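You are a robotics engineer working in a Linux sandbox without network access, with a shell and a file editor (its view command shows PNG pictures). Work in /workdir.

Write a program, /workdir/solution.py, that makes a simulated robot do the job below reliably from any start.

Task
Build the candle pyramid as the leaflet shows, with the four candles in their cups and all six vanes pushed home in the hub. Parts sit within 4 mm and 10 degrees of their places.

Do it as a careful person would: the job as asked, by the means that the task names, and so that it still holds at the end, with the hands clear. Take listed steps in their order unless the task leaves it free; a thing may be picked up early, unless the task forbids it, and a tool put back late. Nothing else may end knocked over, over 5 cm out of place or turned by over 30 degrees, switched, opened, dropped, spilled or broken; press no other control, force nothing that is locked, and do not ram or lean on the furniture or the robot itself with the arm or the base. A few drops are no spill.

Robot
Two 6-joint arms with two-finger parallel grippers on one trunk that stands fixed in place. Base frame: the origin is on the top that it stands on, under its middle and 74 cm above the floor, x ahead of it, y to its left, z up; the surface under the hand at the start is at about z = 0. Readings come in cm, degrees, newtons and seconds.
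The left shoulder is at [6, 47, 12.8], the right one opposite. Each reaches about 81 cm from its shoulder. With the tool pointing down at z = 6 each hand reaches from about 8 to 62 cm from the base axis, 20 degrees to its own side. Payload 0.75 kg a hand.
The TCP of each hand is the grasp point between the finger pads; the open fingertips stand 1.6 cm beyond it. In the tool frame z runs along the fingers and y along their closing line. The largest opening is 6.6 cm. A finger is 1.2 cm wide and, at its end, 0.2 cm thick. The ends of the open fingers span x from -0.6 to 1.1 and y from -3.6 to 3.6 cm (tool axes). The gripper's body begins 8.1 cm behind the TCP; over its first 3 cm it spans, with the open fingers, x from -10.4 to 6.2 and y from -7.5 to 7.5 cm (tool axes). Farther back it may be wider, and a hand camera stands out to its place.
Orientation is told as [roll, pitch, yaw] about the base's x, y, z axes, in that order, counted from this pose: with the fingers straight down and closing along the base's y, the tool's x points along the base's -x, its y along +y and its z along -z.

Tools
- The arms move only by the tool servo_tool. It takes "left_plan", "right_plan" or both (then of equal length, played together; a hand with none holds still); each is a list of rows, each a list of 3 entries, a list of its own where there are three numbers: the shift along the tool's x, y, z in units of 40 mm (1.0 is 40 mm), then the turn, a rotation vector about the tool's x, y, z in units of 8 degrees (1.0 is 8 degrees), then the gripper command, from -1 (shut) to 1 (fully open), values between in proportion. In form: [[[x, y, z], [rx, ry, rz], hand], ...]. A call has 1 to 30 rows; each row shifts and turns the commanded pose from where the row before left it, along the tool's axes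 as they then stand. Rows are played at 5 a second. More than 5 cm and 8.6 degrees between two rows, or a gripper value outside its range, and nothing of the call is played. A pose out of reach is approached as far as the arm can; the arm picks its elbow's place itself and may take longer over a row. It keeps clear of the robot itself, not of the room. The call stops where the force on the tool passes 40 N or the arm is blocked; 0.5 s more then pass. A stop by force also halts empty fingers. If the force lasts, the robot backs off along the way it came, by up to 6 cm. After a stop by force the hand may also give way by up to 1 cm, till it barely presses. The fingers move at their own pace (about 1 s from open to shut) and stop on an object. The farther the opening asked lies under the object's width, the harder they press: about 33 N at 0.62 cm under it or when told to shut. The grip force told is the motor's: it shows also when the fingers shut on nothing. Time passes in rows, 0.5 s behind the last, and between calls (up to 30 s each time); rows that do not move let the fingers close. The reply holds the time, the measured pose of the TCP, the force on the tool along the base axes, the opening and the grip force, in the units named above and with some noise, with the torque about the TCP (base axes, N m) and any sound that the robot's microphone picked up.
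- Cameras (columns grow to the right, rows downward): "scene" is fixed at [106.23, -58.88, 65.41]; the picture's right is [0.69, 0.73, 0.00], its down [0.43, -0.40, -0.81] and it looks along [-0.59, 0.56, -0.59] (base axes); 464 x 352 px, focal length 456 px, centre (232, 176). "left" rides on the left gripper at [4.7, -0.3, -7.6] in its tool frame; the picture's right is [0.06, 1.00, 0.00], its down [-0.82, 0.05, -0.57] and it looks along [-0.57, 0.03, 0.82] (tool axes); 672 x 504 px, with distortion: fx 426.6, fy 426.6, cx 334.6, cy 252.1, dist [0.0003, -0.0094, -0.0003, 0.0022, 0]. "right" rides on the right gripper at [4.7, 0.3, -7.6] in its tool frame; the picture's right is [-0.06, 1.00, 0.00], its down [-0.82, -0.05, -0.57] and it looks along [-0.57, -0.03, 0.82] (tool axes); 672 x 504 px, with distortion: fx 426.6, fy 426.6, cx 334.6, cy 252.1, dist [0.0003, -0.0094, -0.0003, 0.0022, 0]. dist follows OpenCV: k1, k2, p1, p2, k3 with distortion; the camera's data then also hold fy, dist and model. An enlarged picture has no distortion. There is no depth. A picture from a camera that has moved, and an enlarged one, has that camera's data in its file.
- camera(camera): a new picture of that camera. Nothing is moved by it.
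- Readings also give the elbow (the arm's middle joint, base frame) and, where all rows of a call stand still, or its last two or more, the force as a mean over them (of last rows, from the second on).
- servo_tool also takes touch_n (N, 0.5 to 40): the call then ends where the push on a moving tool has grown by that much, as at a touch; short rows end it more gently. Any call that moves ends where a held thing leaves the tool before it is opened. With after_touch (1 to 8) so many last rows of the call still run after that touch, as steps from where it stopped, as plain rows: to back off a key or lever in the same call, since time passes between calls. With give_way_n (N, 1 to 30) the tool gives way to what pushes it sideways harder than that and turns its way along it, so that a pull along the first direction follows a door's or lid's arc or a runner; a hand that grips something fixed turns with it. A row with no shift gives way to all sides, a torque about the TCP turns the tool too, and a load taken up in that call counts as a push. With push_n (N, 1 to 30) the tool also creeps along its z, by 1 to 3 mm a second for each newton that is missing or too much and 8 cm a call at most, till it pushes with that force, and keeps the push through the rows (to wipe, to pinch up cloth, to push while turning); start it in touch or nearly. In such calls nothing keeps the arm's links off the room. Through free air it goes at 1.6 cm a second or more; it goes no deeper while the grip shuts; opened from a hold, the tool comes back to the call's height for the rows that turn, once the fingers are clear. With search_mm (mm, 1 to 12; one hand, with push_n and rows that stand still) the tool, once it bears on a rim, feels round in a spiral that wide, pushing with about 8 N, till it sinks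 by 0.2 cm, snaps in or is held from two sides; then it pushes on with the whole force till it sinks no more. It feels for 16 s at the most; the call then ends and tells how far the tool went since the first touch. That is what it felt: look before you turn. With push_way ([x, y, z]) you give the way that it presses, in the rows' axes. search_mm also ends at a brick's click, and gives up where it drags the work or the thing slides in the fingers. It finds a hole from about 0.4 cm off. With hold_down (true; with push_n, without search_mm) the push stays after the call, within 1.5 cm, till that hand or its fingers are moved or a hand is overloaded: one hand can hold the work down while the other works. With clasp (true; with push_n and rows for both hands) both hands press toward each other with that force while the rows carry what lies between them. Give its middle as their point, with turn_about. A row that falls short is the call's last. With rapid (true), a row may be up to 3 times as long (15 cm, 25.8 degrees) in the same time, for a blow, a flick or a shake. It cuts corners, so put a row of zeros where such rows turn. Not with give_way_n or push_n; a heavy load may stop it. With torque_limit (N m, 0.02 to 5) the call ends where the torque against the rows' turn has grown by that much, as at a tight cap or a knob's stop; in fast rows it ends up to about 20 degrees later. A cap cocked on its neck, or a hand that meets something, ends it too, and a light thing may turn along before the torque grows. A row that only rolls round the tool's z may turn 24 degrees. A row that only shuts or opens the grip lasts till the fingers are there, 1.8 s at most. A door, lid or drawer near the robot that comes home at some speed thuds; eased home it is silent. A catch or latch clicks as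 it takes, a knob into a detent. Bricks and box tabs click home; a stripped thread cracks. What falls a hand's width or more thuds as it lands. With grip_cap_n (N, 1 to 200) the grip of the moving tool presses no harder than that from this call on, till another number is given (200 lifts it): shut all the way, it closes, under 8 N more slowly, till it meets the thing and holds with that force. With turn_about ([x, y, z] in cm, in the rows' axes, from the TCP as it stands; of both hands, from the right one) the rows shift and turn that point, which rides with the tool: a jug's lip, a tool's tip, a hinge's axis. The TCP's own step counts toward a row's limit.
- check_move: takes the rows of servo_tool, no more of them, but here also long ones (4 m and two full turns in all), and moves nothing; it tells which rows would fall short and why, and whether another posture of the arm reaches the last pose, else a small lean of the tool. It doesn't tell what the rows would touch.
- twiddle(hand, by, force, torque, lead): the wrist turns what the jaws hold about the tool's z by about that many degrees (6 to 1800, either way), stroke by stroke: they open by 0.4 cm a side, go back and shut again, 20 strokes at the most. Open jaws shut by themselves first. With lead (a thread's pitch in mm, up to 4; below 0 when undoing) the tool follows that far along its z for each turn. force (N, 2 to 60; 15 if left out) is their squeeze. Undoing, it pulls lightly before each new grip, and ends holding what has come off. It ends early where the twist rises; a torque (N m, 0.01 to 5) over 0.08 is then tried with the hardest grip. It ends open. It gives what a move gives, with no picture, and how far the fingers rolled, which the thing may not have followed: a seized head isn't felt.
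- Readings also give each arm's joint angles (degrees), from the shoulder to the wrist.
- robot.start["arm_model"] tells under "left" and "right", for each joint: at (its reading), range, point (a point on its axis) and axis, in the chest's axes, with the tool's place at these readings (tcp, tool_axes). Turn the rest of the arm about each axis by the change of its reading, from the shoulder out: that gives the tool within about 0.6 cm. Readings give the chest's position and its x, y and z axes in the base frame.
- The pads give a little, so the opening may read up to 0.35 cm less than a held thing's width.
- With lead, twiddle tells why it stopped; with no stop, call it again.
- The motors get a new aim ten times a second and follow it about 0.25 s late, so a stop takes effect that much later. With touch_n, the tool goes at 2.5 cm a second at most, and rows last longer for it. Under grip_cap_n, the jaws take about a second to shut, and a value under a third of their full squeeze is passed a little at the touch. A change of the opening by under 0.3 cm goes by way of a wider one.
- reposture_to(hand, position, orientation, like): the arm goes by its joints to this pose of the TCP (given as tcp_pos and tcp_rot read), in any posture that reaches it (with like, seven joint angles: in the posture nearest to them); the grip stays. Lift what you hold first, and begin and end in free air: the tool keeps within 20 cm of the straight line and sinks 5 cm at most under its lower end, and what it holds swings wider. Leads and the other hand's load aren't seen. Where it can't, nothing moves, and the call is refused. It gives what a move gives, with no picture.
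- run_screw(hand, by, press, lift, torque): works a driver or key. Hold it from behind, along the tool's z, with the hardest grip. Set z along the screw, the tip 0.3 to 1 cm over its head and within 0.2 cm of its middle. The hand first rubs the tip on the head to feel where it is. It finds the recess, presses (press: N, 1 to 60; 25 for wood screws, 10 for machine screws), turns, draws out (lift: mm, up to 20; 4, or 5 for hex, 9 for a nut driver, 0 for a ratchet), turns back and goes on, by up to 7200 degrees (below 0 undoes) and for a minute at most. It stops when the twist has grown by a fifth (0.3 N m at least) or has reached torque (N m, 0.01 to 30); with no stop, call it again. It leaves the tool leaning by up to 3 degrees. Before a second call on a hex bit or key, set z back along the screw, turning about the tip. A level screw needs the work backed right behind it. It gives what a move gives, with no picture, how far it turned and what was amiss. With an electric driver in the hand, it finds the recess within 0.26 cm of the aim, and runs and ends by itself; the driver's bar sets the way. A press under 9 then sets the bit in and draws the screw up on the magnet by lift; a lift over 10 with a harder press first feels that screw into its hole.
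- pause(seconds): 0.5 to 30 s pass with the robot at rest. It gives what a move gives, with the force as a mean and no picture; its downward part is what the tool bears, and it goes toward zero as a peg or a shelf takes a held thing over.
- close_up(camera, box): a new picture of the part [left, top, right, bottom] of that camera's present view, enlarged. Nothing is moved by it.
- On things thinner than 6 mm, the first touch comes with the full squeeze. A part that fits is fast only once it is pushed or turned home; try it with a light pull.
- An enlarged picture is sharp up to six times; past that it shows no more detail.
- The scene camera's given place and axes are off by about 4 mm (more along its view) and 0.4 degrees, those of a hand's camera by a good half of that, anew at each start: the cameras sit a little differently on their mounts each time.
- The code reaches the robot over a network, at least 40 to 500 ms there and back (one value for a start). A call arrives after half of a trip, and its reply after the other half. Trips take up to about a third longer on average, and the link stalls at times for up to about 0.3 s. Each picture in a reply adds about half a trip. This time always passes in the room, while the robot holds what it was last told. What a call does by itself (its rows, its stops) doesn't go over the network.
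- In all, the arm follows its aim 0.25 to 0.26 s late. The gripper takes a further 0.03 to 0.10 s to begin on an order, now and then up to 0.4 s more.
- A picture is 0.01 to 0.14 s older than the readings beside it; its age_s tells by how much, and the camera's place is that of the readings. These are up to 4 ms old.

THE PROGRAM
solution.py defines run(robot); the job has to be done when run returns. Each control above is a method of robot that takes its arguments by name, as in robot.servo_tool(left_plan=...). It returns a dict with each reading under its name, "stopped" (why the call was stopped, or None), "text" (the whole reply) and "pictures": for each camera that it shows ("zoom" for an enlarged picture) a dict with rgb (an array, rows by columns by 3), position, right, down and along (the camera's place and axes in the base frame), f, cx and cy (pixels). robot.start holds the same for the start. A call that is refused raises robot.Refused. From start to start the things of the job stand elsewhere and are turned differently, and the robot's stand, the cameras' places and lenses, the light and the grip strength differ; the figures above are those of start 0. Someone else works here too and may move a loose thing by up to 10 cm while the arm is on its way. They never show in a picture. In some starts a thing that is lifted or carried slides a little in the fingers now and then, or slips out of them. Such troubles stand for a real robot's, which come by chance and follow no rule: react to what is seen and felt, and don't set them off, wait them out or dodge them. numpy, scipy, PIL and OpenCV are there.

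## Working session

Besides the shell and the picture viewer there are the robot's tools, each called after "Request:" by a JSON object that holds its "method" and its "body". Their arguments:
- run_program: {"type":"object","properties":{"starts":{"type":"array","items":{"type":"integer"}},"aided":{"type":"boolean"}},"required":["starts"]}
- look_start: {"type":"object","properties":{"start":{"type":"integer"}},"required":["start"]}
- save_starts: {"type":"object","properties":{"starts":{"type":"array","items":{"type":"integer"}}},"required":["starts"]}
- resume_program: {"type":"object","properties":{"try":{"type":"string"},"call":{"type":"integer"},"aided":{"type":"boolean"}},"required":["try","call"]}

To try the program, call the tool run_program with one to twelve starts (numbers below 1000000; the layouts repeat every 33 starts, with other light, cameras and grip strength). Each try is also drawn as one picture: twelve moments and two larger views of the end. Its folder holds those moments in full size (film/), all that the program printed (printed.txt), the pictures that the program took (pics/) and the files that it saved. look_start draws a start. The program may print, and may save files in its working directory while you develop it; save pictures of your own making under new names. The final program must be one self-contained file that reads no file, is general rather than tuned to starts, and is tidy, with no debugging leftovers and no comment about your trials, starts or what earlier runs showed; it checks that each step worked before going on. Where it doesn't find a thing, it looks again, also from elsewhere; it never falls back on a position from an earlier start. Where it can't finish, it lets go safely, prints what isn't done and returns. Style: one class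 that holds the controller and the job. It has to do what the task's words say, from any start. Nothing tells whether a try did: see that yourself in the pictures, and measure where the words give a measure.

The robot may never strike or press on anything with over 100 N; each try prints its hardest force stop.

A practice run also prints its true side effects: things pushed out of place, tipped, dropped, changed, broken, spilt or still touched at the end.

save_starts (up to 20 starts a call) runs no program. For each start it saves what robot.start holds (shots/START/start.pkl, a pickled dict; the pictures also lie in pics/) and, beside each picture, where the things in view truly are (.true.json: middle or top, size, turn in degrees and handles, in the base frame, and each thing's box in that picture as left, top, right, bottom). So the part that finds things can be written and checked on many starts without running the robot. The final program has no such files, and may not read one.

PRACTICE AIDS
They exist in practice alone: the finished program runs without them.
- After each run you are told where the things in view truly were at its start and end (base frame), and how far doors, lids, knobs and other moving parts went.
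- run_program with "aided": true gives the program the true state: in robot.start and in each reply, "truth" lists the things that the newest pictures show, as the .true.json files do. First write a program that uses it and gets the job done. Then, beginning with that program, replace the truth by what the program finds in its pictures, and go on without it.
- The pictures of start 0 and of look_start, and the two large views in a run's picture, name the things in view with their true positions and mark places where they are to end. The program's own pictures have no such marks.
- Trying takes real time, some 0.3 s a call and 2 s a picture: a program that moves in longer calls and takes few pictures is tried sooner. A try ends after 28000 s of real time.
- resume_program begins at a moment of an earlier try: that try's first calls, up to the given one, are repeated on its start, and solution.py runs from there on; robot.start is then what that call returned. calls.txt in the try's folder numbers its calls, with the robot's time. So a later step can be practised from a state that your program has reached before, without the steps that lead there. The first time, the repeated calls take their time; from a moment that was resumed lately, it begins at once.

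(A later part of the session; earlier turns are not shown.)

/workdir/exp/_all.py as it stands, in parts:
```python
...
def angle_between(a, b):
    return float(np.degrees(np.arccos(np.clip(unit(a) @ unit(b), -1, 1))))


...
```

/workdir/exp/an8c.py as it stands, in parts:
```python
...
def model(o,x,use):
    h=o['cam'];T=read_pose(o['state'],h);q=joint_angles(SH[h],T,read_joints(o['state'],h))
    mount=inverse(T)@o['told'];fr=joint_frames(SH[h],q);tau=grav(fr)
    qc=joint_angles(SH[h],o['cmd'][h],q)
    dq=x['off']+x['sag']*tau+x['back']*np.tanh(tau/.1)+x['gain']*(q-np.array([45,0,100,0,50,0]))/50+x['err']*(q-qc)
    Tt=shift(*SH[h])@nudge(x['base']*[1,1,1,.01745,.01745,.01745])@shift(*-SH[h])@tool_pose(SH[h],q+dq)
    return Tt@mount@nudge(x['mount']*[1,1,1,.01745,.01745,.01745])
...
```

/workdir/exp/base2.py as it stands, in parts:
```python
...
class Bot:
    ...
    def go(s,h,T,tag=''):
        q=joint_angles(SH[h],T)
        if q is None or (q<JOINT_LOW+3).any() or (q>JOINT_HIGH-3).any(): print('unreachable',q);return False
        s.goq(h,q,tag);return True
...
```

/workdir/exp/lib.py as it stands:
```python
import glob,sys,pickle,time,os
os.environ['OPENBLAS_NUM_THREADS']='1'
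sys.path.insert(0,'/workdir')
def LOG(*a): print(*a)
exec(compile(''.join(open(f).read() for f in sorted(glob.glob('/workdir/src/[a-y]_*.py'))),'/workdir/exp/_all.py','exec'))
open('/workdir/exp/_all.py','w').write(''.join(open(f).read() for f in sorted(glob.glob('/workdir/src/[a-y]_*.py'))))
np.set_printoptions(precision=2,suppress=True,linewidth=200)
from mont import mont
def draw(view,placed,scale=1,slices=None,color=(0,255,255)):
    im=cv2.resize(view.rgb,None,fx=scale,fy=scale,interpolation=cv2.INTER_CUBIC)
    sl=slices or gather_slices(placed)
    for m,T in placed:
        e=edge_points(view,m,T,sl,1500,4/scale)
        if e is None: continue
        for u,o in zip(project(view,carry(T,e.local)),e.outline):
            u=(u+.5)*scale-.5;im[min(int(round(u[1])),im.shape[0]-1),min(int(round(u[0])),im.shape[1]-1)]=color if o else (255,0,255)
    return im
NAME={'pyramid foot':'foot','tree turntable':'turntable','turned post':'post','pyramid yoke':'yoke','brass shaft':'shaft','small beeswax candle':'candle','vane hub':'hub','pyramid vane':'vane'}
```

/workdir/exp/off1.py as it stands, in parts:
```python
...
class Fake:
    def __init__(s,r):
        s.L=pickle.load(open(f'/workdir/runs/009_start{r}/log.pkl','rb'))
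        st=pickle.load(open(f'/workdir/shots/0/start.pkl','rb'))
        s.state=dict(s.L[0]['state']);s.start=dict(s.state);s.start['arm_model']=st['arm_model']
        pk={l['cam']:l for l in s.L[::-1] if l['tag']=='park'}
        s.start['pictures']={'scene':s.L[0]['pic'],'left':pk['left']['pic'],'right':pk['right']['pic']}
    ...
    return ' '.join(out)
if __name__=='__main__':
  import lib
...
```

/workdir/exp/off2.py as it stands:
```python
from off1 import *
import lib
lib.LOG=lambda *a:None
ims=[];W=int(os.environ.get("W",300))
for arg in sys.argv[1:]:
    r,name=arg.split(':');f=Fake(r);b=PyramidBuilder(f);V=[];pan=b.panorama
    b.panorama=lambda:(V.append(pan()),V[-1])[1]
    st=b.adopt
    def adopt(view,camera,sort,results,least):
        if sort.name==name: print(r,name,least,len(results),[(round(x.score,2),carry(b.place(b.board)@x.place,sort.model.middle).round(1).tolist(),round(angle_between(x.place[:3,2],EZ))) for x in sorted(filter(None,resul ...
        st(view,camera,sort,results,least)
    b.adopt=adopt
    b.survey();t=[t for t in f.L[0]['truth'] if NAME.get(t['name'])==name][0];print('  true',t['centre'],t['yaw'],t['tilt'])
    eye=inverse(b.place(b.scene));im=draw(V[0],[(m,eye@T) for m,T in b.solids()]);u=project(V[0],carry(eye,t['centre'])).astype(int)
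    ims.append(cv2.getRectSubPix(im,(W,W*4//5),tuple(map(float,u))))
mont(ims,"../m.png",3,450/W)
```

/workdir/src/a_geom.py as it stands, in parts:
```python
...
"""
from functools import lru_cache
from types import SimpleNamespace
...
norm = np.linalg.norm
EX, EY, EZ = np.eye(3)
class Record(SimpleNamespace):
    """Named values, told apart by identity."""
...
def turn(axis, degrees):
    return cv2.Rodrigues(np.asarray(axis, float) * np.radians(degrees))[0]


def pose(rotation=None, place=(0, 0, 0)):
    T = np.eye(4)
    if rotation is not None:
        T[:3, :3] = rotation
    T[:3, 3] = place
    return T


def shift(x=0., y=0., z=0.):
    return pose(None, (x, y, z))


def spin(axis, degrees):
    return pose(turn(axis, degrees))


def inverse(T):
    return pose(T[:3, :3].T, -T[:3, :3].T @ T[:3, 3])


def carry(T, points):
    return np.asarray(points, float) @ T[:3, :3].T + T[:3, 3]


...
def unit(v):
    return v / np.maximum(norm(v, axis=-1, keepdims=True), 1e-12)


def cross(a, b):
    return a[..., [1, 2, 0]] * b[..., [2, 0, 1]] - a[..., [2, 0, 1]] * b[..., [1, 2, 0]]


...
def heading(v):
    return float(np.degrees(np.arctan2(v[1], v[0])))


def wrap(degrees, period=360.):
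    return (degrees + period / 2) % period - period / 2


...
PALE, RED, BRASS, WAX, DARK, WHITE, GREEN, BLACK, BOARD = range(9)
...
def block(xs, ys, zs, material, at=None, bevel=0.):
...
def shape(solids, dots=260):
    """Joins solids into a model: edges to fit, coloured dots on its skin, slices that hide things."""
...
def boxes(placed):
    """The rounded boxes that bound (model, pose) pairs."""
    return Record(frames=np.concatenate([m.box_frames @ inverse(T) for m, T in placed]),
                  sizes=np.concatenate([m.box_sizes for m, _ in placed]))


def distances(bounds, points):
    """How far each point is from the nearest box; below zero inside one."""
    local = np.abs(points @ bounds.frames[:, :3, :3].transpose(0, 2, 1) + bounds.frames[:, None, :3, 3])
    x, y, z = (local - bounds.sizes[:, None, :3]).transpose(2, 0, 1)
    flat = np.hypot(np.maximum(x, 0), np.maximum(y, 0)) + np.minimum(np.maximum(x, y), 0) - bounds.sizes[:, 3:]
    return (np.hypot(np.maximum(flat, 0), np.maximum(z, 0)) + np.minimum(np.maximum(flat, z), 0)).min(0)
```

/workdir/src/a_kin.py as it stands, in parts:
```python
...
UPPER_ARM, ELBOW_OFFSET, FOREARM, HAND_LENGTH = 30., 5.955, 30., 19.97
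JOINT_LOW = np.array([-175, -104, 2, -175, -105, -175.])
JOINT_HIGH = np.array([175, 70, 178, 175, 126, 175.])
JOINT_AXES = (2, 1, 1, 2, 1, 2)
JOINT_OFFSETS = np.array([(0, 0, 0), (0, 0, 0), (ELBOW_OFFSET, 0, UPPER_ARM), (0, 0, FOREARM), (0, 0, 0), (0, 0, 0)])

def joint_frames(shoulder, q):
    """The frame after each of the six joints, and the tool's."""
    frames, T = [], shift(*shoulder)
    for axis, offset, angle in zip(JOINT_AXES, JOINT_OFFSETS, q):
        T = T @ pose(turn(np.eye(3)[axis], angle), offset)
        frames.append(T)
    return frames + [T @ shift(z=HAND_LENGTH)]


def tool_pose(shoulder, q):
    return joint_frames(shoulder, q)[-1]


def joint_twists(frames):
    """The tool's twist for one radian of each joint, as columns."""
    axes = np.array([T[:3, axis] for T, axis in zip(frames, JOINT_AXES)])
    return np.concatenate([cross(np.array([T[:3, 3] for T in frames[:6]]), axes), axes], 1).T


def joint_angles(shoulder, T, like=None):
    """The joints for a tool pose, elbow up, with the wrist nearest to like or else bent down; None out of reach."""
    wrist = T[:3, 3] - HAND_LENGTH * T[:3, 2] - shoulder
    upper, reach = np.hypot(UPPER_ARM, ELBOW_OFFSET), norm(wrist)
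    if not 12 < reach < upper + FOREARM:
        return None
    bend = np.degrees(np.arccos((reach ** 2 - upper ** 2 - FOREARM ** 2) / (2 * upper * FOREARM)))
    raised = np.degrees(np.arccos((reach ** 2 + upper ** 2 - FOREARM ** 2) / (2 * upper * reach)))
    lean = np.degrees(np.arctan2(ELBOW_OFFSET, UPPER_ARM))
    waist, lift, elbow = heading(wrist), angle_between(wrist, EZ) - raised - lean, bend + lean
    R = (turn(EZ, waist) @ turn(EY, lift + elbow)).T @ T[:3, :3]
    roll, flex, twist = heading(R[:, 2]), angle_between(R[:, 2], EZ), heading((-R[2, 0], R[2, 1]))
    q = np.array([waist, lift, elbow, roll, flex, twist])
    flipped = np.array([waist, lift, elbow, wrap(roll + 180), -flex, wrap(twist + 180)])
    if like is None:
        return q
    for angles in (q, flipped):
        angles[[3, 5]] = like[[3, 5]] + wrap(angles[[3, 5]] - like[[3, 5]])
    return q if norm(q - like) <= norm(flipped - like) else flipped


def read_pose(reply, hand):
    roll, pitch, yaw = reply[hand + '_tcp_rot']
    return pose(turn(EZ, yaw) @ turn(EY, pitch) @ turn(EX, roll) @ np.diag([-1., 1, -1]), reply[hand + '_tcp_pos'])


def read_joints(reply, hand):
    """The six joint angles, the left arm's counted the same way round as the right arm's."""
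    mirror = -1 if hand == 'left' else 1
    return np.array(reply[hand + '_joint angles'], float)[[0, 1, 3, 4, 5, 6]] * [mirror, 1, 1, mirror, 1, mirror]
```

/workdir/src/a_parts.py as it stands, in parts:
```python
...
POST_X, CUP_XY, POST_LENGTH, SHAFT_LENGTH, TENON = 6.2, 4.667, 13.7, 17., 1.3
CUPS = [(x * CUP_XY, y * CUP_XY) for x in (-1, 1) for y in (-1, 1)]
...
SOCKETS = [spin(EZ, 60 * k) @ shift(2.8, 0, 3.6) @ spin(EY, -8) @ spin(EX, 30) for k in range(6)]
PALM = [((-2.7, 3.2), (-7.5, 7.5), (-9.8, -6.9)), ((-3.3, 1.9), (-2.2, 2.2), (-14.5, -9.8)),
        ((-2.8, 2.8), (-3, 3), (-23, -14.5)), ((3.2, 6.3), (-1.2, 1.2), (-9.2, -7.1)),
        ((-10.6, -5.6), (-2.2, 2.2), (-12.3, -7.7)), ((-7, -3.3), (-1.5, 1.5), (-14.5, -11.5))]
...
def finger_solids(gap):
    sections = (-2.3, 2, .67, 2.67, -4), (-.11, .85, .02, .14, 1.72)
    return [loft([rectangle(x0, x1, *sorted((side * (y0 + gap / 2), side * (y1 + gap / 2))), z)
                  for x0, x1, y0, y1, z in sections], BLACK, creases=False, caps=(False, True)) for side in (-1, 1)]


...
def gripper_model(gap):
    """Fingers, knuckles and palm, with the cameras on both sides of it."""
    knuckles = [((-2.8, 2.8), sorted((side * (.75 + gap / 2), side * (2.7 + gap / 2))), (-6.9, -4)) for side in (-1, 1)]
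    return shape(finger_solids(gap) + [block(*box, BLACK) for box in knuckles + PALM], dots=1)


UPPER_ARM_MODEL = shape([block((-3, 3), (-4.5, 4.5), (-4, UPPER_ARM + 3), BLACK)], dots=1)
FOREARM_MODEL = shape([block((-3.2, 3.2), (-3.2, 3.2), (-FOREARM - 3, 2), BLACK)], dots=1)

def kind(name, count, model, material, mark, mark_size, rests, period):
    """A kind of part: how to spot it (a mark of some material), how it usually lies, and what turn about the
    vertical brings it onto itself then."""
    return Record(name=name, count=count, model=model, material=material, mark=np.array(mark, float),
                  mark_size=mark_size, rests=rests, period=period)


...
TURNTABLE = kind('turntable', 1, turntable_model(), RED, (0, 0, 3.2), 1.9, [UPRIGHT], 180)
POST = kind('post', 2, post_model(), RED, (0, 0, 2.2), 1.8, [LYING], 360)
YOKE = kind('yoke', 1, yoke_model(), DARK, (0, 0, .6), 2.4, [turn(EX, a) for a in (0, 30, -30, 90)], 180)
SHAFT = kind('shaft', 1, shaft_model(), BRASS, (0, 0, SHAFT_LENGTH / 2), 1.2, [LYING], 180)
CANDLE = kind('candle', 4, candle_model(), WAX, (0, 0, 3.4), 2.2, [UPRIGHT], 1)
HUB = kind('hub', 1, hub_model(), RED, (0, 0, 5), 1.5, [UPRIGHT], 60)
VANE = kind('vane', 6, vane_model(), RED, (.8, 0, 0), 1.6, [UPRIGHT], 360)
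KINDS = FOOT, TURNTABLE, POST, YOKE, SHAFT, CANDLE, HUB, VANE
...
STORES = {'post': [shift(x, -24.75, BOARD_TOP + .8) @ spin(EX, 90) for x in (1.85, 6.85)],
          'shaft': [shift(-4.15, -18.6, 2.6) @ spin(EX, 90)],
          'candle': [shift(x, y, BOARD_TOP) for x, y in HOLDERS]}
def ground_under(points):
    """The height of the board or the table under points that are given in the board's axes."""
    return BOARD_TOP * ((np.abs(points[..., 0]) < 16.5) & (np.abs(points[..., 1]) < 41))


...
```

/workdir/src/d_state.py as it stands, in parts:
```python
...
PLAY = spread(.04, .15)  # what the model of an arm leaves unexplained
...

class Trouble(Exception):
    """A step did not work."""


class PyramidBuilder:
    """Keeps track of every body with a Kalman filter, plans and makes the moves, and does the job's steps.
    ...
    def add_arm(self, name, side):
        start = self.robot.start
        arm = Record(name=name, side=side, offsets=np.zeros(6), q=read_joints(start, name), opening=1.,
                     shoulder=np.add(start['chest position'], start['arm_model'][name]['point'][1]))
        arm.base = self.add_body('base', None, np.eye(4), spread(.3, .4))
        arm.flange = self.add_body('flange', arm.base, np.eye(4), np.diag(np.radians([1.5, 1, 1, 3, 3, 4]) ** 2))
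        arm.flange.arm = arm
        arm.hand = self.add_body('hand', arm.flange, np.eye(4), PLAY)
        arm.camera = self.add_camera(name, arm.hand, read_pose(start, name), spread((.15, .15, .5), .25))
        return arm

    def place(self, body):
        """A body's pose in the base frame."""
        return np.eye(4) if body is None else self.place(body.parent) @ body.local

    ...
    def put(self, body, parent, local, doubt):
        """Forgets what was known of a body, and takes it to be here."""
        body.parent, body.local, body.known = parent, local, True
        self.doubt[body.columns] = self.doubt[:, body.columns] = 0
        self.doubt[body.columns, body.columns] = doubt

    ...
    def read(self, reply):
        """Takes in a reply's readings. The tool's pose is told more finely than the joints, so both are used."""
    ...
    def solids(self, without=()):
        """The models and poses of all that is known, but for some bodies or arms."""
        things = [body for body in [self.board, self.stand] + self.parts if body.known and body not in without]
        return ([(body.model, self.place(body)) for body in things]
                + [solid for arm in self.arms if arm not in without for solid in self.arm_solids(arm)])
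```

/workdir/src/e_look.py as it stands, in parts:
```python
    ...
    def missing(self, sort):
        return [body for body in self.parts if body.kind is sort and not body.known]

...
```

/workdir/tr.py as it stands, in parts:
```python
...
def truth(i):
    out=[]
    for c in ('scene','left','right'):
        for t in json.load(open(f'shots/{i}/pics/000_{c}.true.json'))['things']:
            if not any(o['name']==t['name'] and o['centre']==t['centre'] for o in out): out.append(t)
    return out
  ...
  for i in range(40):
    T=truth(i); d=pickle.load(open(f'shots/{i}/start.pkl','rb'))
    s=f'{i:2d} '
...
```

```bash
cd /workdir
python3 - <<'E'
s=open('src/a_kin.py').read()
old=s[s.index("def joint_frames("):s.index("def joint_twists(")]
new='''def joint_frames(shoulder, q):
    """The frames after each of the six joints and the tool's, for one posture or a stack of them."""
    q = np.radians(q)
    frames, T = [], shift(*shoulder)
    for k, (axis, offset) in enumerate(zip(JOINT_AXES, JOINT_OFFSETS)):
        a, b = (axis + 1) % 3, (axis + 2) % 3
        step = np.tile(shift(*offset), q.shape[:-1] + (1, 1))
        step[..., a, a] = step[..., b, b] = np.cos(q[..., k])
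        step[..., b, a] = np.sin(q[..., k])
        step[..., a, b] = -step[..., b, a]
        T = T @ step
        frames.append(T)
    return frames + [T @ shift(z=HAND_LENGTH)]


def tool_pose(shoulder, q):
    return joint_frames(shoulder, q)[-1]


'''
s=s.replace(old,new)
old=s[s.index("def joint_angles("):s.index("def read_pose(")]
new='''def joint_angles(shoulder, T):
    """The joints for one tool pose or a stack of them, elbow up and wrist bent down; NaN out of reach."""
    x, y, z = np.moveaxis(T[..., :3, 3] - HAND_LENGTH * T[..., :3, 2] - shoulder, -1, 0)
    upper, reach = np.hypot(UPPER_ARM, ELBOW_OFFSET), np.sqrt(x * x + y * y + z * z)
    reach = np.where((reach > 12) & (reach < upper + FOREARM), reach, np.nan)
    lean = np.arctan2(ELBOW_OFFSET, UPPER_ARM)
    waist = np.arctan2(y, x)
    lift = np.arctan2(np.hypot(x, y), z) - lean - np.arccos((reach ** 2 + upper ** 2 - FOREARM ** 2) / (2 * upper * reach))
    elbow = lean + np.arccos((reach ** 2 - upper ** 2 - FOREARM ** 2) / (2 * upper * FOREARM))
    c1, s1, c2, s2 = (f(angle)[..., None] for angle in (waist, lift + elbow) for f in (np.cos, np.sin))
    ahead, side = c1 * T[..., 0, :3] + s1 * T[..., 1, :3], c1 * T[..., 1, :3] - s1 * T[..., 0, :3]
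    under, along = c2 * ahead - s2 * T[..., 2, :3], s2 * ahead + c2 * T[..., 2, :3]
    roll, twist = np.arctan2(side[..., 2], under[..., 2]), np.arctan2(along[..., 1], -along[..., 0])
    return np.degrees(np.stack([waist, lift, elbow, roll, np.arccos(np.clip(along[..., 2], -1, 1)), twist], -1))


def strain(q):
    """How awkward postures are: near full stretch, a straight wrist or a joint's end. Infinite beyond those."""
    room = np.minimum(q - JOINT_LOW, JOINT_HIGH - q)
    cost = (np.maximum(1 - room / JOINT_COMFORT, 0) ** 2).sum(-1) * 3 + (q[..., 3] / 90) ** 2 + (q[..., 5] / 250) ** 2
    return np.where((room > 0).all(-1), cost, np.inf)


'''
s=s.replace(old,new)
s=s.replace("""JOINT_LOW = np.array([-175, -104, 2, -175, -105, -175.])
JOINT_HIGH = np.array([175, 70, 178, 175, 126, 175.])
""","""JOINT_LOW = np.array([-130, -70, 23, -140, 12, -168.])
JOINT_HIGH = np.array([130, 66, 150, 140, 120, 168.])
JOINT_COMFORT = np.array([10, 8, 25, 20, 22, 12.])
STIFFNESS = np.array([43, 175, 200, 10, 40, 10.])  # N m for a radian
FRICTION = np.array([.18, .72, .43, .2, .2, .26])  # how far a moving joint trails its command
SAG = np.array([0, 1, .3, 0, .15, 0])
""")
s=s.replace('''def read_joints(''','''def told_turn(T):
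    """Roll, pitch and yaw as the readings tell them."""
    R = T[:3, :3] @ np.diag([-1., 1, -1])
    return [heading((R[2, 2], R[2, 1])), float(np.degrees(-np.arcsin(R[2, 0]))), heading(R[:, 0])]


def read_joints(''')
open('src/a_kin.py','w').write(s)

s=open('src/d_state.py').read()
s=s.replace("q=read_joints(start, name), opening=1.,","q=read_joints(start, name), opening=6.6,\n                     held=None, sag=SAG.copy(), ways=np.zeros(6), adrift=True, command=read_pose(start, name),")
open('src/d_state.py','w').write(s)

s=open('src/a_parts.py').read()
s=s.replace('''def kind(name,''','''def skin(corners, spacing):
    """Points all over the hull of eight corners, which are given as a 2 x 2 x 2 x 3 array."""
    counts = [int(norm(np.diff(corners, axis=axis), axis=-1).max() / spacing) + 2 for axis in range(3)]
    weights = [np.linspace((1, 0), (0, 1), count) for count in counts]
    points = np.einsum('ai,bj,ck,ijkx->abcx', *weights, corners)
    outer = np.ones(counts, bool)
    outer[1:-1, 1:-1, 1:-1] = False
    return points[outer]


def box_skin(xs, ys, zs, spacing):
    return skin(np.stack(np.meshgrid(xs, ys, zs, indexing='ij'), -1), spacing)


def finger_skin(near, far, spacing):
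    """Points on the finger at positive y, between two distances from its tip."""
    tip, root = np.array(FINGER)
    sections = [tip + (root - tip) * distance / (tip[4] - root[4]) for distance in (near, far)]
    return skin(np.array([[[(s[i], s[2 + j], s[4]) for s in sections] for j in (0, 1)] for i in (0, 1)]), spacing)


# Points that stand for the gripper when it is checked against other things, and the room that each of them wants.
FINGER_POINTS = np.concatenate([finger_skin(0, 2.2, .6), finger_skin(2.9, 5.7, 1.2), box_skin(*KNUCKLE, 1.9)])
PALM_POINTS = np.concatenate([box_skin(*box, 2.3) for box in PALM])
HAND_ROOM = np.r_[np.tile(np.interp(FINGER_POINTS[:, 2], (-4, 0), (.6, .1)), 2), np.full(len(PALM_POINTS), 1.)]


def hand_points(gap):
    finger = FINGER_POINTS + (0, gap / 2, 0)
    return np.concatenate([finger, finger * (1, -1, 1), PALM_POINTS])


def kind(name,''')
s=s.replace('''    sections = (-2.3, 2, .67, 2.67, -4), (-.11, .85, .02, .14, 1.72)
''','').replace("in sections], BLACK","in FINGER[::-1]], BLACK")
s=s.replace("PALM = [","FINGER = (-.11, .85, .02, .14, 1.72), (-2.3, 2, .67, 2.67, -4)  # its x and y from..to, at its tip's z and its root's\nKNUCKLE = (-2.8, 2.8), (.75, 2.7), (-6.9, -4)\nPALM = [",1)
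s=s.replace("knuckles = [((-2.8, 2.8), sorted((side * (.75 + gap / 2), side * (2.7 + gap / 2))), (-6.9, -4)) for side in (-1, 1)]","knuckles = [(KNUCKLE[0], sorted(side * np.add(KNUCKLE[1], gap / 2)), KNUCKLE[2]) for side in (-1, 1)]")
s=s.replace("mark_size, rests, period):","mark_size, rests, period):")
s+='''

def grip_table(sites):
    """All tool poses in a part's axes for sites of (middle, closing line, width, cost); with widths and costs."""
    poses, widths, costs = [], [], []
    for middle, line, width, cost in sites:
        first = unit(cross(line, EZ if abs(line[2]) < .9 else EX))
        for angle in range(0, 360, 10):
            z = turn(line, angle) @ first
            for beyond, extra in ((1.5, 0), (1., .15), (.52, .5)):
                for y in (line, -line):
                    poses.append(pose(np.c_[cross(y, z), y, z], middle) @ shift(.09 * beyond - .37, 0, beyond - 1.72))
                    widths.append(width)
                    costs.append(cost + extra)
    return Record(poses=np.array(poses), widths=np.array(widths), costs=np.array(costs))


def round_sites(height, width, cost=0.):
    return [((0, 0, height), turn(EZ, angle) @ EX, width, cost) for angle in range(0, 180, 15)]


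def spins(step):
    return np.array([spin(EZ, angle) for angle in range(0, 360, step)])


def end_for_end(length, turns):
    return np.concatenate([turns, turns @ shift(z=length) @ spin(EX, 180)])


TURNTABLE.grips = grip_table(round_sites(3.4, 1.78))
POST.grips = grip_table([((0, 0, z), line, 1.58, 0) for z in (2.2, POST_LENGTH - 2.2) for line in (EX, EY)])
YOKE.grips = grip_table([((x, 0, .6), line, width, abs(x) / 4) for x in (-4, -2, 0, 2, 4)
                         for line, width in ((EY, 2.4), (EZ, 1.2))])
SHAFT.grips = grip_table(round_sites(1.1, .8) + round_sites(SHAFT_LENGTH - 1.1, .8))
CANDLE.grips = grip_table(round_sites(4.6, 1.38))
HUB.grips = grip_table(round_sites(5.15, 1.55) + round_sites(1.2, 2.08, .3))
VANE.grips = grip_table([((.95, 0, 0), line, 1.4, 0) for line in (EY, EZ)])

# The turns that bring a part onto itself, or that do not matter where it sits.
TURNTABLE.alike = CANDLE.alike = HUB.alike = spins(15)
POST.alike, SHAFT.alike = end_for_end(POST_LENGTH, spins(90)), end_for_end(SHAFT_LENGTH, spins(15))
YOKE.alike, VANE.alike = end_for_end(1.2, spins(180)), np.array([np.eye(4), spin(EX, 180)])
'''
open('src/a_parts.py','w').write(s)
s=open('src/a_geom.py').read()
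s=s.replace('''    return Record(frames=np.concatenate([m.box_frames @ inverse(T) for m, T in placed]),
                  sizes=np.concatenate([m.box_sizes for m, _ in placed]))
''','''    return Record(frames=np.concatenate([m.box_frames @ inverse(T) for m, T in placed]),
                  sizes=np.concatenate([m.box_sizes for m, _ in placed]))
''')
old=s[s.index("def distances("):]
new='''def box_distances(frames, sizes, points):
    """How far each point is from each rounded box; below zero inside it."""
    local = np.abs(frames[:, :3, :3] @ points.T + frames[:, :3, 3:]) - sizes[:, :3, None]
    x, y, z = local[:, 0], local[:, 1], local[:, 2]
    flat = np.sqrt(np.maximum(x, 0) ** 2 + np.maximum(y, 0) ** 2) + np.minimum(np.maximum(x, y), 0) - sizes[:, 3:]
    return np.sqrt(np.maximum(flat, 0) ** 2 + np.maximum(z, 0) ** 2) + np.minimum(np.maximum(flat, z), 0)


def distances(bounds, points, far=5.):
    """How far each point is from the nearest box, up to far."""
    middle = points.mean(0)
    near = box_distances(bounds.frames, bounds.sizes, middle[None])[:, 0] < norm(points - middle, axis=1).max() + far
    return box_distances(bounds.frames[near], bounds.sizes[near], points).min(0, initial=far)
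'''
s=s.replace(old,new)
open('src/a_geom.py','w').write(s)
E
cat > src/f_plan.py <<'E'

    # ------------------------------------------------------------ planning

    def postures(self, arm, T):
        """The joint readings at which the hand truly has this pose, or each of these."""
        return joint_angles(arm.shoulder, inverse(arm.base.local) @ T @ inverse(arm.hand.local)) - arm.offsets

    def obstacles(self, without=(), extra=()):
        """The boxes round the table and all that is known, but for some bodies or arms."""
        return boxes([(TABLE_MODEL, np.eye(4)), *self.solids(without), *extra])

    def clearance(self, arm, q, gap, bounds, load=None):
        """The least room to spare round an arm in a posture; load gives points of a thing in its hand."""
        frames = [arm.base.local @ T for T in joint_frames(arm.shoulder, q + arm.offsets)]
        hand = frames[-1] @ arm.hand.local
        points = carry(hand, hand_points(gap))
        fingers = 2 * len(FINGER_POINTS)
        room = np.r_[distances(bounds, points[:fingers], 3), distances(bounds, points[fingers:], 3.5)] - HAND_ROOM
        links = np.linspace(frames[2][:3, 3], frames[3][:3, 3], 9)
        room = min(room.min(), distances(bounds, links, 8).min() - 5)
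        return room if load is None else min(room, distances(bounds, carry(hand, load), 3).min())

    def route(self, arm, goal):
        """A few postures that lead to the goal on straight lines in the joints, clear of everything."""
        bounds = self.obstacles([arm, arm.held])
        load = arm.held and carry(arm.held.local, outline_points(arm.held.model))
        gap = max(arm.gap, arm.opening)

        def room(q):
            return self.clearance(arm, q, gap, bounds, load)

        def free(a, b):
            wanted = min(1.8, *(ends[k] for k in (a, b) if k < 2), 9)
            count = int(travel(nodes[b] - nodes[a]) / 2.5) + 1
            parts = sorted(np.arange(1, count + 1) / count, key=lambda part: (part * 4) % 1)
            return all(room(nodes[a] + part * (nodes[b] - nodes[a])) > wanted for part in parts)

        ends = [min(r - .05, .75 * r) for r in (room(arm.q), room(goal))]
        seeds = [arm.q, goal, (arm.q + goal) / 2]
        nodes = seeds[:2] + [q + lift for q in seeds for lift in LIFTS]
        for _ in range(3):
            nodes = nodes[:2] + [np.clip(q, JOINT_LOW, JOINT_HIGH) for q in nodes[2:]]
            queue, paths = [(0., 0., 0, 0)], {}
            while queue:
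                _, length, node, before = heapq.heappop(queue)
                if node in paths or (node and not free(before, node)):
                    continue
                paths[node] = paths.get(before, []) + [nodes[node]]
                if node == 1:
                    return paths[1][1:]
                for k, q in enumerate(nodes):
                    longer = length + travel(q - nodes[node]) + 6
                    heapq.heappush(queue, (longer + travel(goal - q), longer, k, node))
            nodes += [seeds[k % 3] + self.random.normal((0, -18, 10, 0, 5, 0), (15, 12, 15, 20, 15, 30)) for k in range(18)]
        raise Trouble(f'the {arm.name} arm finds no clear way')

    def hold_costs(self, arm, hands, ways):
        """How awkward it is to have the hand at these poses, backed off from them, and moved along ways."""
        stops = [hands, hands @ shift(z=-BACK_OFF)] + [shift(*way) @ hands for way in ways]
        postures = np.array([self.postures(arm, T) for T in stops])
        smooth = np.abs(postures - postures[0]).max((0, -1)) < 65
        costs = strain(postures)
        return np.where(smooth, (costs.max(0) + costs[0]) / 2, np.inf)

    def hold_room(self, arm, hand, gap, ways, bounds, own):
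        """The least room round a hand that holds a part (own: its boxes), opens and backs off or moves along ways."""
        room = np.inf
        for back in (0, 1.2, 2.6, BACK_OFF):
            T = hand @ shift(z=-back)
            room = min(room, (distances(own, carry(T, hand_points(gap)), 2) - HAND_ROOM / 2).min(),
                       self.clearance(arm, self.postures(arm, T), gap, bounds))
            if room < 0:
                return room
        for T in (shift(*np.multiply(way, part)) @ hand for way in ways for part in (.3, .6, 1)):
            room = min(room, self.clearance(arm, self.postures(arm, T), gap - 2 * FINGER_ROOM, bounds))
        return room

    def plan_carry(self, arm, body, start, goals, without=(), best=np.inf):
        """The best way to take a part at one station and bring it to another; None if none costs less than best.

        A station holds possible poses of the part with their costs, and the ways along which it comes or goes."""
        grips, bounds = body.kind.grips, self.obstacles([body, *self.arms, *without])
        takes = self.hold_costs(arm, start.poses[:, None] @ grips.poses, start.ways) + grips.costs + start.costs[:, None]
        usable = np.nonzero(np.isfinite(takes).any(0))[0]
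        sets = self.hold_costs(arm, goals.poses[:, None] @ grips.poses[usable], goals.ways) + goals.costs[:, None]
        costs = takes[:, None, usable] + sets
        rooms, plan = {}, None

        def cramped(station, k, grip):
            if (station, k, grip) not in rooms:
                T, gap = station.poses[k], grips.widths[grip] + 2 * FINGER_ROOM
                room = self.hold_room(arm, T @ grips.poses[grip], gap, station.ways, bounds, boxes([(body.model, T)]))
                rooms[station, k, grip] = 2 * max(.35 - room, 0) if room > 0 else np.inf
            return rooms[station, k, grip]

        for index in zip(*np.unravel_index(np.argsort(costs, axis=None)[:20000], costs.shape)):
            cost, (i, k, grip) = costs[index], (*index[:2], usable[index[2]])
            if cost >= best or len(rooms) > 2500:
                break
            cost += cramped(start, i, grip)
            cost += cramped(goals, k, grip) if cost < best else 0
            if cost < best:
                best = cost
                plan = Record(arm=arm, body=body, grip=grips.poses[grip], width=grips.widths[grip], start=i, goal=k, cost=cost)
        return plan
E
python3 - <<'E'
s=open('/workdir/src/a_geom.py').read()
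s=s.replace("from functools","import heapq\nfrom functools")
open('/workdir/src/a_geom.py','w').write(s)
s=open('/workdir/src/a_kin.py').read()
s=s.replace('''def read_pose(''','''def travel(change):
    """About how far the hand's parts go with a change of the joints."""
    return norm(np.radians(change) * (60, 60, 45, 16, 22, 12))


def read_pose(''')
open('/workdir/src/a_kin.py','w').write(s)
s=open('/workdir/src/a_parts.py').read()
s=s.replace("UPPER_ARM_MODEL =","TABLE_MODEL = shape([block((-30, 90), (-90, 90), (-10, 0), PALE)], dots=1)\nUPPER_ARM_MODEL =")
s=s.replace('''def hand_points(gap):''','''def outline_points(model):
    return np.concatenate([model.corners[::len(model.corners) // 60 + 1], model.dots[::3]])


def hand_points(gap):''')
open('/workdir/src/a_parts.py','w').write(s)
s=open('/workdir/src/d_state.py').read()
s=s.replace('''

class Trouble''','''BACK_OFF = 4.5  # from how far the open hand comes straight at a part
FINGER_ROOM = .55  # between each open finger and the part
LIFTS = np.array([(0, -7, 3, 0, 4, 0), (0, -16, 6, 0, 10, 0), (0, -30, 12, 0, 15, 0), (0, -35, 35, 0, 0, 0)])


class Trouble''')
open('/workdir/src/d_state.py','w').write(s)
E
cat > exp/reach.py <<'E'
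from lib import *
from tr import truth
os.chdir('/workdir')
class R: pass
def setup(i):
    r=R();r.start=pickle.load(open(f'shots/{i}/start.pkl','rb'));b=PyramidBuilder(r);T=truth(i)
    by=[t for t in T if 'candle' in t['name']][0]['yaw']-90;by=wrap(by,180)
    S=np.array([t for t in T if 'shaft' in t['name']][0]['centre'])
    b.board.local=shift(S[0],S[1])@spin(EZ,by)@shift(4.15,27.1);B=inverse(b.board.local)
    b.stand.local=shift(b.board.local[0,3]-21,b.board.local[1,3]*0)
    for sort in KINDS:
        ps=[]
        if sort.name in STORES: ps=STORES[sort.name]
        else:
            for t in T:
                if NAME.get(t['name'])==sort.name:
                    c=np.array(t['centre'],float)
                    Rm=turn(EZ,t['yaw']+90) if sort is VANE else turn(EZ,t['yaw'])@turn(EX,t['tilt'])
                    P=B@pose(Rm,c-Rm@sort.model.middle);low=carry(P,sort.model.corners);P[2,3]+=max(0,(ground_under(low)-low[:,2]).max())
                    ps.append(P)
        for p,P in zip(b.missing(sort),ps): b.put(p,b.board,P,PLAY)
    return b
def station(poses,ways,costs=None): return Record(poses=np.array(poses),ways=ways,costs=np.zeros(len(poses)) if costs is None else costs)
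if __name__=='__main__':
  for i in map(int,sys.argv[1:]):
    b=setup(i);F=b.place(b.parts[0]);out=f'{i:2d} ';t0=time.time()
    seats=[(TURNTABLE,shift(z=2.6),2.5)]+[(POST,shift(x,0,1.7),3) for x in(-POST_X,POST_X)]+[(YOKE,shift(z=14.1),3),(SHAFT,shift(z=1.7),15)]+[(CANDLE,shift(x,y,1.7),3) for x,y in CUPS]+[(HUB,shift(z=16.5),4)]
    used=[]
    for sort,seat,h in seats:
        body=[p for p in b.parts if p.kind is sort and p not in used][0];used.append(body)
        st=station([b.place(body)],[(0,0,3)]);go=station(F@seat@sort.alike,[(0,0,h)])
        ps=[b.plan_carry(a,body,st,go) for a in b.arms]
        out+=sort.name[:2]+':'+'/'.join(f'{p.cost:.1f}' if p else '-' for p in ps)+' '
        b.put(body,b.parts[0],seat,PLAY)
    print(out,f'{time.time()-t0:.0f}s',flush=True)
E
cd exp; python3 reach.py 0 1 2
```

```text
 0 tu:-/0.2 po:-/1.9 po:-/2.0 yo:-/- sh:-/2.2 ca:-/1.3 ca:-/0.3 ca:-/- ca:-/0.4 hu:-/0.9  17s
 1 tu:-/0.4 po:-/1.8 po:-/- yo:-/- sh:-/2.7 ca:-/0.4 ca:-/- ca:-/0.7 ca:0.8/- hu:-/1.2  7s
 2 tu:-/5.8 po:-/3.4 po:-/2.0 yo:-/- sh:-/2.6 ca:-/- ca:-/0.5 ca:-/- ca:-/0.2 hu:-/1.3  5s
```

```bash
cd /workdir/exp; python3 - <<'E'
s=open('reach.py').read()
s=s.replace("""        out+=sort.name[:2]+':'+'/'.join(f'{p.cost:.1f}' if p else '-' for p in ps)+' '
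""","""        fm=lambda ps:'/'.join(f'{p.cost:.0f}' if p else '-' for p in ps)
        if any(ps): out+=f'{sort.name[:2]}{min(p.cost for p in ps if p):.0f} '
        else:
            g1=station(go.poses[:4],go.ways) if sort is not CANDLE else station(go.poses[:1],go.ways)
            pk=[b.plan_carry(a,body,st,st) for a in b.arms];pl=[min(filter(None,[b.plan_carry(a,body,station([T],go.ways),station([T],go.ways)) for T in g1.poses]),key=lambda p:p.cost,default=None) for a in b.arms]
            out+=f'[{sort.name[:2]} {fm(pk)} > {fm(pl)}] '
""")
open('reach.py','w').write(s)
E
python3 reach.py $(seq 0 16) >/tmp/o1 & python3 reach.py $(seq 17 32) >/tmp/o2; wait; cat /tmp/o1 /tmp/o2
```

```text
 0 tu0 po2 po2 [yo -/- > 1/0] sh2 ca1 ca0 [ca -/0 > 2/-] ca0 hu1  19s
 1 tu0 po2 [po -/1 > 1/-] [yo -/- > 1/2] sh3 ca0 [ca -/0 > 0/-] ca1 ca1 hu1  8s
 2 tu6 po3 po2 [yo -/- > 0/2] sh3 [ca -/0 > 0/-] ca0 [ca -/0 > 0/-] ca0 hu1  6s
 3 tu0 po2 po2 [yo -/- > 2/0] sh2 ca0 ca1 ca0 [ca -/0 > 0/-] hu1  19s
 4 tu1 po2 po2 [yo -/- > 0/1] sh2 [ca -/0 > -/2] ca0 [ca -/0 > 1/-] ca0 hu1  21s
 5 tu0 po2 [po -/1 > 0/-] [yo -/- > 0/1] sh2 ca2 ca0 [ca -/0 > 2/-] ca1 hu1  12s
 6 tu0 po2 [po -/2 > 0/-] [yo -/- > 0/2] sh2 ca2 ca0 [ca -/0 > 2/-] ca1 hu1  12s
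 7 tu0 po2 [po -/1 > 0/-] [yo -/- > 0/1] sh2 ca2 ca0 [ca -/0 > 2/-] ca1 hu1  16s
 8 tu0 po2 po2 [yo -/- > 1/0] sh2 ca1 ca0 [ca -/0 > 2/-] ca0 [hu -/1 > 1/1]  26s
 9 tu0 po2 po2 [yo -/- > 0/2] sh2 ca0 [ca -/0 > 0/-] ca1 ca1 hu1  15s
10 tu0 po2 [po -/1 > 0/-] [yo -/- > 0/1] sh2 ca2 ca0 [ca -/0 > 2/-] ca1 hu1  11s
11 tu0 po2 [po -/2 > 0/-] [yo -/- > 0/1] sh2 ca2 ca0 [ca -/0 > 2/-] ca1 hu1  12s
12 tu2 po2 [po -/2 > 0/-] [yo -/- > 1/2] sh3 ca3 ca0 [ca -/0 > 2/-] ca2 hu1  8s
13 tu0 po2 [po -/1 > 0/-] [yo -/- > 1/1] sh2 ca3 ca0 [ca -/0 > 2/-] ca0 hu1  18s
14 tu0 po2 [po -/1 > 0/-] [yo -/- > 0/2] sh2 ca2 ca0 [ca -/0 > 2/-] ca1 hu1  11s
15 tu3 po2 po2 [yo -/- > 1/0] sh2 ca0 [ca -/0 > 0/-] ca0 [ca -/0 > 0/-] hu2  22s
16 tu4 po2 po2 [yo -/- > 0/2] sh2 ca0 [ca -/0 > 0/-] ca0 ca1 hu1  10s
17 tu1 po2 [po -/1 > 0/-] [yo -/- > 0/1] sh2 ca2 ca0 [ca -/0 > 2/-] ca1 hu1  12s
18 tu0 po2 po2 [yo -/- > 1/0] sh2 ca1 ca0 [ca -/0 > 3/-] ca0 hu1  21s
19 tu0 po2 po2 [yo -/- > 1/3] sh2 [ca -/0 > -/-] ca0 [ca -/0 > 0/-] ca0 hu1  18s
20 [tu -/- > 0/0] po2 [po -/2 > 1/0] [yo -/- > 4/0] sh2 ca1 ca1 [ca -/0 > -/-] ca0 hu1  24s
21 tu1 po2 [po -/1 > 0/-] [yo -/- > 0/1] sh2 ca2 ca0 [ca -/0 > 2/-] ca1 hu1  12s
22 tu0 po2 po2 [yo -/- > 0/2] sh2 ca0 [ca -/0 > 0/-] ca0 ca1 hu1  12s
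23 tu7 po2 po2 [yo -/- > 3/0] sh2 ca0 ca1 ca0 [ca -/0 > 0/-] hu1  22s
24 tu1 po2 [po -/1 > -/-] [yo -/- > 1/3] sh4 ca0 [ca -/0 > 0/-] ca1 ca1 hu2  6s
25 tu0 po2 [po -/1 > 0/-] [yo -/- > 0/1] sh2 ca2 ca0 [ca -/0 > 2/-] ca1 hu1  13s
26 tu0 po2 po2 [yo -/- > 0/2] sh2 ca0 [ca -/0 > 0/-] ca0 ca1 hu1  15s
27 tu6 po2 po3 [yo -/- > 2/0] sh2 [ca -/0 > 0/-] ca0 [ca -/0 > 0/-] ca0 hu1  25s
28 tu1 po2 po2 [yo -/- > 7/0] sh2 ca1 [ca -/0 > -/-] ca0 ca1 hu1  15s
29 tu0 po2 [po -/1 > 0/-] [yo -/- > 0/1] sh2 ca4 ca0 ca4 ca1 hu1  11s
30 tu0 po2 [po -/1 > 0/-] [yo -/- > 0/1] sh2 ca2 ca0 [ca -/0 > 2/-] ca1 hu1  11s
31 tu0 po2 [po -/1 > 0/-] [yo -/- > 0/1] sh2 ca2 ca0 [ca -/0 > 2/-] ca1 hu1  13s
32 tu2 po2 [po -/1 > 0/-] [yo -/- > 0/1] sh2 ca2 ca0 [ca -/0 > 2/-] ca1 hu1  11s
```

```bash
cd /workdir; python3 - <<'E'
s=open('src/f_plan.py').read()
old=s[s.index("        costs = takes[:, None, usable] + sets"):]
new='''        takes, plan = takes[:, usable], None

        def easiest(station, costs, grip, limit):
            found, gap = None, grips.gaps[grip]
            for k in np.argsort(costs):
                if costs[k] >= limit:
                    break
                own = boxes([(body.model, station.poses[k] @ grips.lies[grip])])
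                room = self.hold_room(arm, station.poses[k] @ grips.poses[grip], gap, station.ways, bounds, own)
                if room > 0 and costs[k] + 2 * max(.35 - room, 0) < limit:
                    found, limit = k, costs[k] + 2 * max(.35 - room, 0)
            return found, limit

        for n in np.argsort(takes.min(0) + sets.min(0)):
            i, take = easiest(start, takes[:, n], usable[n], best - sets[:, n].min())
            k, put = easiest(goals, sets[:, n], usable[n], best - take) if i is not None else (None, 0)
            if k is not None:
                best = take + put
                plan = Record(arm=arm, body=body, grip=usable[n], start=i, goal=k, cost=best)
        return plan
'''
s=s.replace(old,new).replace("station.poses[k] @ grips.lies[grip]","station.poses[k]").replace("grips.gaps[grip]","grips.widths[grip] + 2 * FINGER_ROOM")
s=s.replace("        usable = np.nonzero(np.isfinite(takes).any(0))[0]\n","        usable = np.nonzero(np.isfinite(takes).any(0))[0]\n")
s=s.replace("for n in np.argsort(takes.min(0) + sets.min(0)):\n","bounds_below = takes.min(0) + sets.min(0)\n        for n in np.argsort(bounds_below):\n            if bounds_below[n] >= best:\n                break\n")
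open('src/f_plan.py','w').write(s)
s=open('src/a_parts.py').read()
s=s.replace("grip_table(round_sites(1.1, .8) + round_sites(SHAFT_LENGTH - 1.1, .8))","grip_table([((0, 0, SHAFT_LENGTH - 1.1), EY, .8, 0)], 5)")
s=s.replace("grip_table(round_sites(4.6, 1.38))","grip_table([((0, 0, z), EY, 1.38, cost) for z, cost in ((4.4, 0), (5.1, .3))], 5)")
s=s.replace("grip_table([((0, 0, z), line, 1.58, 0) for z in (2.2, POST_LENGTH - 2.2) for line in (EX, EY)])","grip_table([((0, 0, POST_LENGTH - 2.2), EY, 1.58, 0)], 5)")
s=s.replace("def grip_table(sites):","def grip_table(sites, step=10):").replace("range(0, 360, 10):\n            z =","range(0, 360, step):\n            z =")
s=s.replace("TURNTABLE.alike = CANDLE.alike = HUB.alike = spins(15)","TURNTABLE.alike = CANDLE.alike = HUB.alike = spins(10)")
open('src/a_parts.py','w').write(s)
s=open('exp/reach.py').read()
s=s.replace("st=station([b.place(body)],[(0,0,3)]);go=station(F@seat@sort.alike,[(0,0,h)])","st=station(b.place(body)@(sort.alike if sort in(POST,SHAFT,CANDLE) else np.eye(4)[None]),[(0,0,3)]);go=station(F@seat@(spins(10) if sort is POST else sort.alike),[(0,0,h)])\n        if sort is YOKE: b.put(body,b.parts[0],seat,PLAY);continue")
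s=s.replace("pl=[min(filter(None,[b.plan_carry(a,body,station([T],go.ways),station([T],go.ways)) for T in g1.poses]),key=lambda p:p.cost,default=None) for a in b.arms]","pl=[b.plan_carry(a,body,go,go) for a in b.arms]")
open('exp/reach.py','w').write(s)
E
cd exp; python3 reach.py 19 20 24 >/tmp/o1 & python3 reach.py 28 5 2 >/tmp/o2; wait; cat /tmp/o1 /tmp/o2; cd ..; python3 - <<'E'
from tr import *
for i in range(33):
    T=truth(i);g=lambda n:[t for t in T if n in t['name']][0]
    print(i,*[f"{n[:2]}({g(n)['centre'][0]:.0f},{g(n)['centre'][1]:.0f}|{g(n)['yaw']%180:.0f})" for n in ('foot','yoke','turntable','hub')],end=' ;\n' if i%2 else '  ;  ')
E
```

```text
19 tu0 po2 po2 sh2 [ca -/0 > 6/-] ca0 [ca -/0 > 0/-] ca0 hu1  48s
20 [tu -/- > 0/0] po2 po2 sh2 ca0 ca0 [ca -/0 > -/-] ca0 hu1  43s
24 tu1 po2 po3 sh3 ca0 [ca -/0 > 0/-] ca1 ca1 hu2  15s
28 tu1 po2 po2 sh2 ca1 [ca -/0 > -/-] ca0 ca1 hu1  31s
 5 tu0 po2 po2 sh2 ca2 ca0 [ca -/0 > 1/-] ca1 hu1  28s
 2 tu6 po2 po2 sh3 [ca -/0 > 0/-] ca0 [ca -/0 > 0/-] ca0 hu1  24s
0 fo(48,-2|90) yo(64,6|121) tu(62,-20|80) hu(41,-17|90)  ;  1 fo(52,5|6) yo(70,-15|92) tu(59,-12|90) hu(32,-28|119) ;
2 fo(50,7|175) yo(67,6|90) tu(66,-12|108) hu(38,-29|99)  ;  3 fo(48,-6|10) yo(66,0|62) tu(65,-29|64) hu(33,-32|94) ;
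4 fo(45,-0|106) yo(66,9|54) tu(66,-14|73) hu(33,-27|14)  ;  5 fo(49,5|90) yo(70,22|85) tu(67,-14|2) hu(42,-10|90) ;
6 fo(50,4|91) yo(63,-8|71) tu(67,-30|79) hu(42,-10|91)  ;  7 fo(48,2|90) yo(64,-3|133) tu(64,-17|13) hu(44,-12|86) ;
8 fo(44,-8|90) yo(66,-4|79) tu(59,-18|89) hu(70,-27|98)  ;  9 fo(48,3|3) yo(65,-2|92) tu(66,-21|9) hu(32,-28|69) ;
10 fo(49,6|89) yo(66,6|47) tu(55,-12|141) hu(41,-8|89)  ;  11 fo(50,3|92) yo(67,6|100) tu(66,-14|4) hu(43,-12|92) ;
12 fo(54,4|88) yo(72,6|101) tu(72,-13|63) hu(38,-21|10)  ;  13 fo(49,-0|92) yo(61,6|95) tu(67,-22|72) hu(37,-31|8) ;
14 fo(50,4|91) yo(65,-11|153) tu(68,-22|2) hu(34,-24|96)  ;  15 fo(46,-3|177) yo(64,10|174) tu(64,-12|100) hu(64,1|33) ;
16 fo(47,7|170) yo(61,15|99) tu(65,-9|103) hu(41,-8|89)  ;  17 fo(48,4|88) yo(65,1|121) tu(67,-13|65) hu(35,-22|1) ;
18 fo(48,-6|89) yo(65,-0|96) tu(66,-29|87) hu(30,-36|114)  ;  19 fo(54,-8|148) yo(68,-5|91) tu(67,-34|53) hu(32,-32|20) ;
20 fo(49,-8|76) yo(67,-3|89) tu(67,-21|108) hu(38,-33|74)  ;  21 fo(48,4|90) yo(63,12|65) tu(64,-5|17) hu(41,-10|90) ;
22 fo(44,7|7) yo(64,4|80) tu(59,-9|91) hu(45,-38|27)  ;  23 fo(48,-10|178) yo(62,-4|92) tu(68,-36|98) hu(41,-48|112) ;
24 fo(57,4|177) yo(71,13|89) tu(59,-12|89) hu(66,-22|65)  ;  25 fo(48,5|92) yo(65,13|117) tu(58,-11|46) hu(41,-10|92) ;
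26 fo(43,6|178) yo(62,6|91) tu(35,-31|3) hu(61,-8|69)  ;  27 fo(49,-5|9) yo(62,-21|175) tu(71,-29|94) hu(39,-31|175) ;
28 fo(53,-6|70) yo(67,12|177) tu(73,-22|168) hu(38,-40|88)  ;  29 fo(48,6|89) yo(62,6|89) tu(62,-13|173) hu(47,-38|60) ;
30 fo(48,5|90) yo(69,8|95) tu(62,-11|16) hu(32,-30|79)  ;  31 fo(48,3|91) yo(61,3|91) tu(60,-12|32) hu(37,-41|46) ;
32 fo(49,4|91) yo(66,5|87) tu(68,-13|79) hu(42,-11|91)  ;  
```

```bash
cd /workdir/exp; cat > t.py <<'E'
from reach import *
def probe(b,arm,body,st):
    grips=body.kind.grips;bounds=b.obstacles([body,*b.arms]);H=st.poses[:,None]@grips.poses;c=b.hold_costs(arm,H,st.ways);out=[]
    for k,g in zip(*np.nonzero(np.isfinite(c))):
        if body.kind is CANDLE and g%3: continue
        T=H[k,g];gap=grips.widths[g]+1.1
        r=b.clearance(arm,b.postures(arm,T),gap,bounds)
        if r>-1.5:
            ro=(distances(boxes([(body.model,st.poses[k])]),carry(T,hand_points(gap)),2)-HAND_ROOM/2).min()
            out.append((min(r,ro),r,ro,c[k,g],heading(T[:3,2]),90-angle_between(T[:3,2],-EZ),T[2,0],k,g))
    out.sort(key=lambda x:-x[0])
    for o in out[:3]: print(arm.name,np.array(o[1:7]),round(b.hold_room(arm,H[o[7],o[8]],gap,st.ways,bounds,boxes([(body.model,st.poses[o[7]])])),2))
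b=setup(20);body=b.parts[1];print('turntable')
for a in b.arms: probe(b,a,body,station([b.place(body)],[(0,0,3)]))
for i,c in((20,2),(28,1),(19,0)):
    b=setup(i);F=b.parts[0];print(i)
    for p,T in zip(b.parts[1:6],[shift(z=2.6),shift(-POST_X,0,1.7),shift(POST_X,0,1.7),shift(z=14.1),shift(z=1.7)]): b.put(p,F,T,PLAY)
    for a in b.arms: probe(b,a,b.parts[6],station(b.place(F)@shift(*CUPS[c],1.7)@spins(10),[(0,0,3)]))
E
python3 t.py
```

```text
turntable
right [ 2.4  -0.02  2.63 18.   40.   -0.77] -0.02
right [ 2.4  -0.07  0.   18.   60.   -0.5 ] -0.07
right [ 2.4  -0.11  0.06 18.   50.   -0.64] -0.11
20
left [ -0.51   0.63   2.56 -84.     0.    -1.  ] -0.51
left [ -0.69   0.62   1.99 -84.     5.    -1.  ] -0.69
left [ -0.69   0.62   1.78 -84.     5.    -1.  ] -0.69
right [  0.14   0.6    3.1  106.    20.    -0.94] -0.96
right [  0.13   0.67   3.78 106.    15.    -0.97] -0.97
right [  0.13   0.62   3.47 106.    15.    -0.97] -0.73
28
left [ -0.84   0.57   1.4  -40.    35.    -0.82] -0.84
left [ -0.92   0.63   2.53 -70.     0.    -1.  ] -0.92
left [ -0.99   0.62   3.16 -30.    15.    -0.97] -0.99
right [-0.76  0.64  0.82 80.   25.   -0.91] -0.76
right [-0.76  0.64  0.84 80.   25.   -0.91] -0.76
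right [-0.78  0.6   1.02 80.   20.   -0.94] -0.78
19
left [  0.99   0.62   3.39 -72.    15.    -0.97] 0.52
left [  1.25   0.6    4.34 -72.    20.    -0.94] 0.52
left [  1.16   0.6    3.97 -72.    20.    -0.94] 0.52
right [-0.54  0.62  1.49 88.   10.   -0.98] -0.54
right [-0.7   0.67  1.41 78.   10.   -0.98] -0.7
right [-0.71  0.67  1.68 88.   10.   -0.98] -0.71
```

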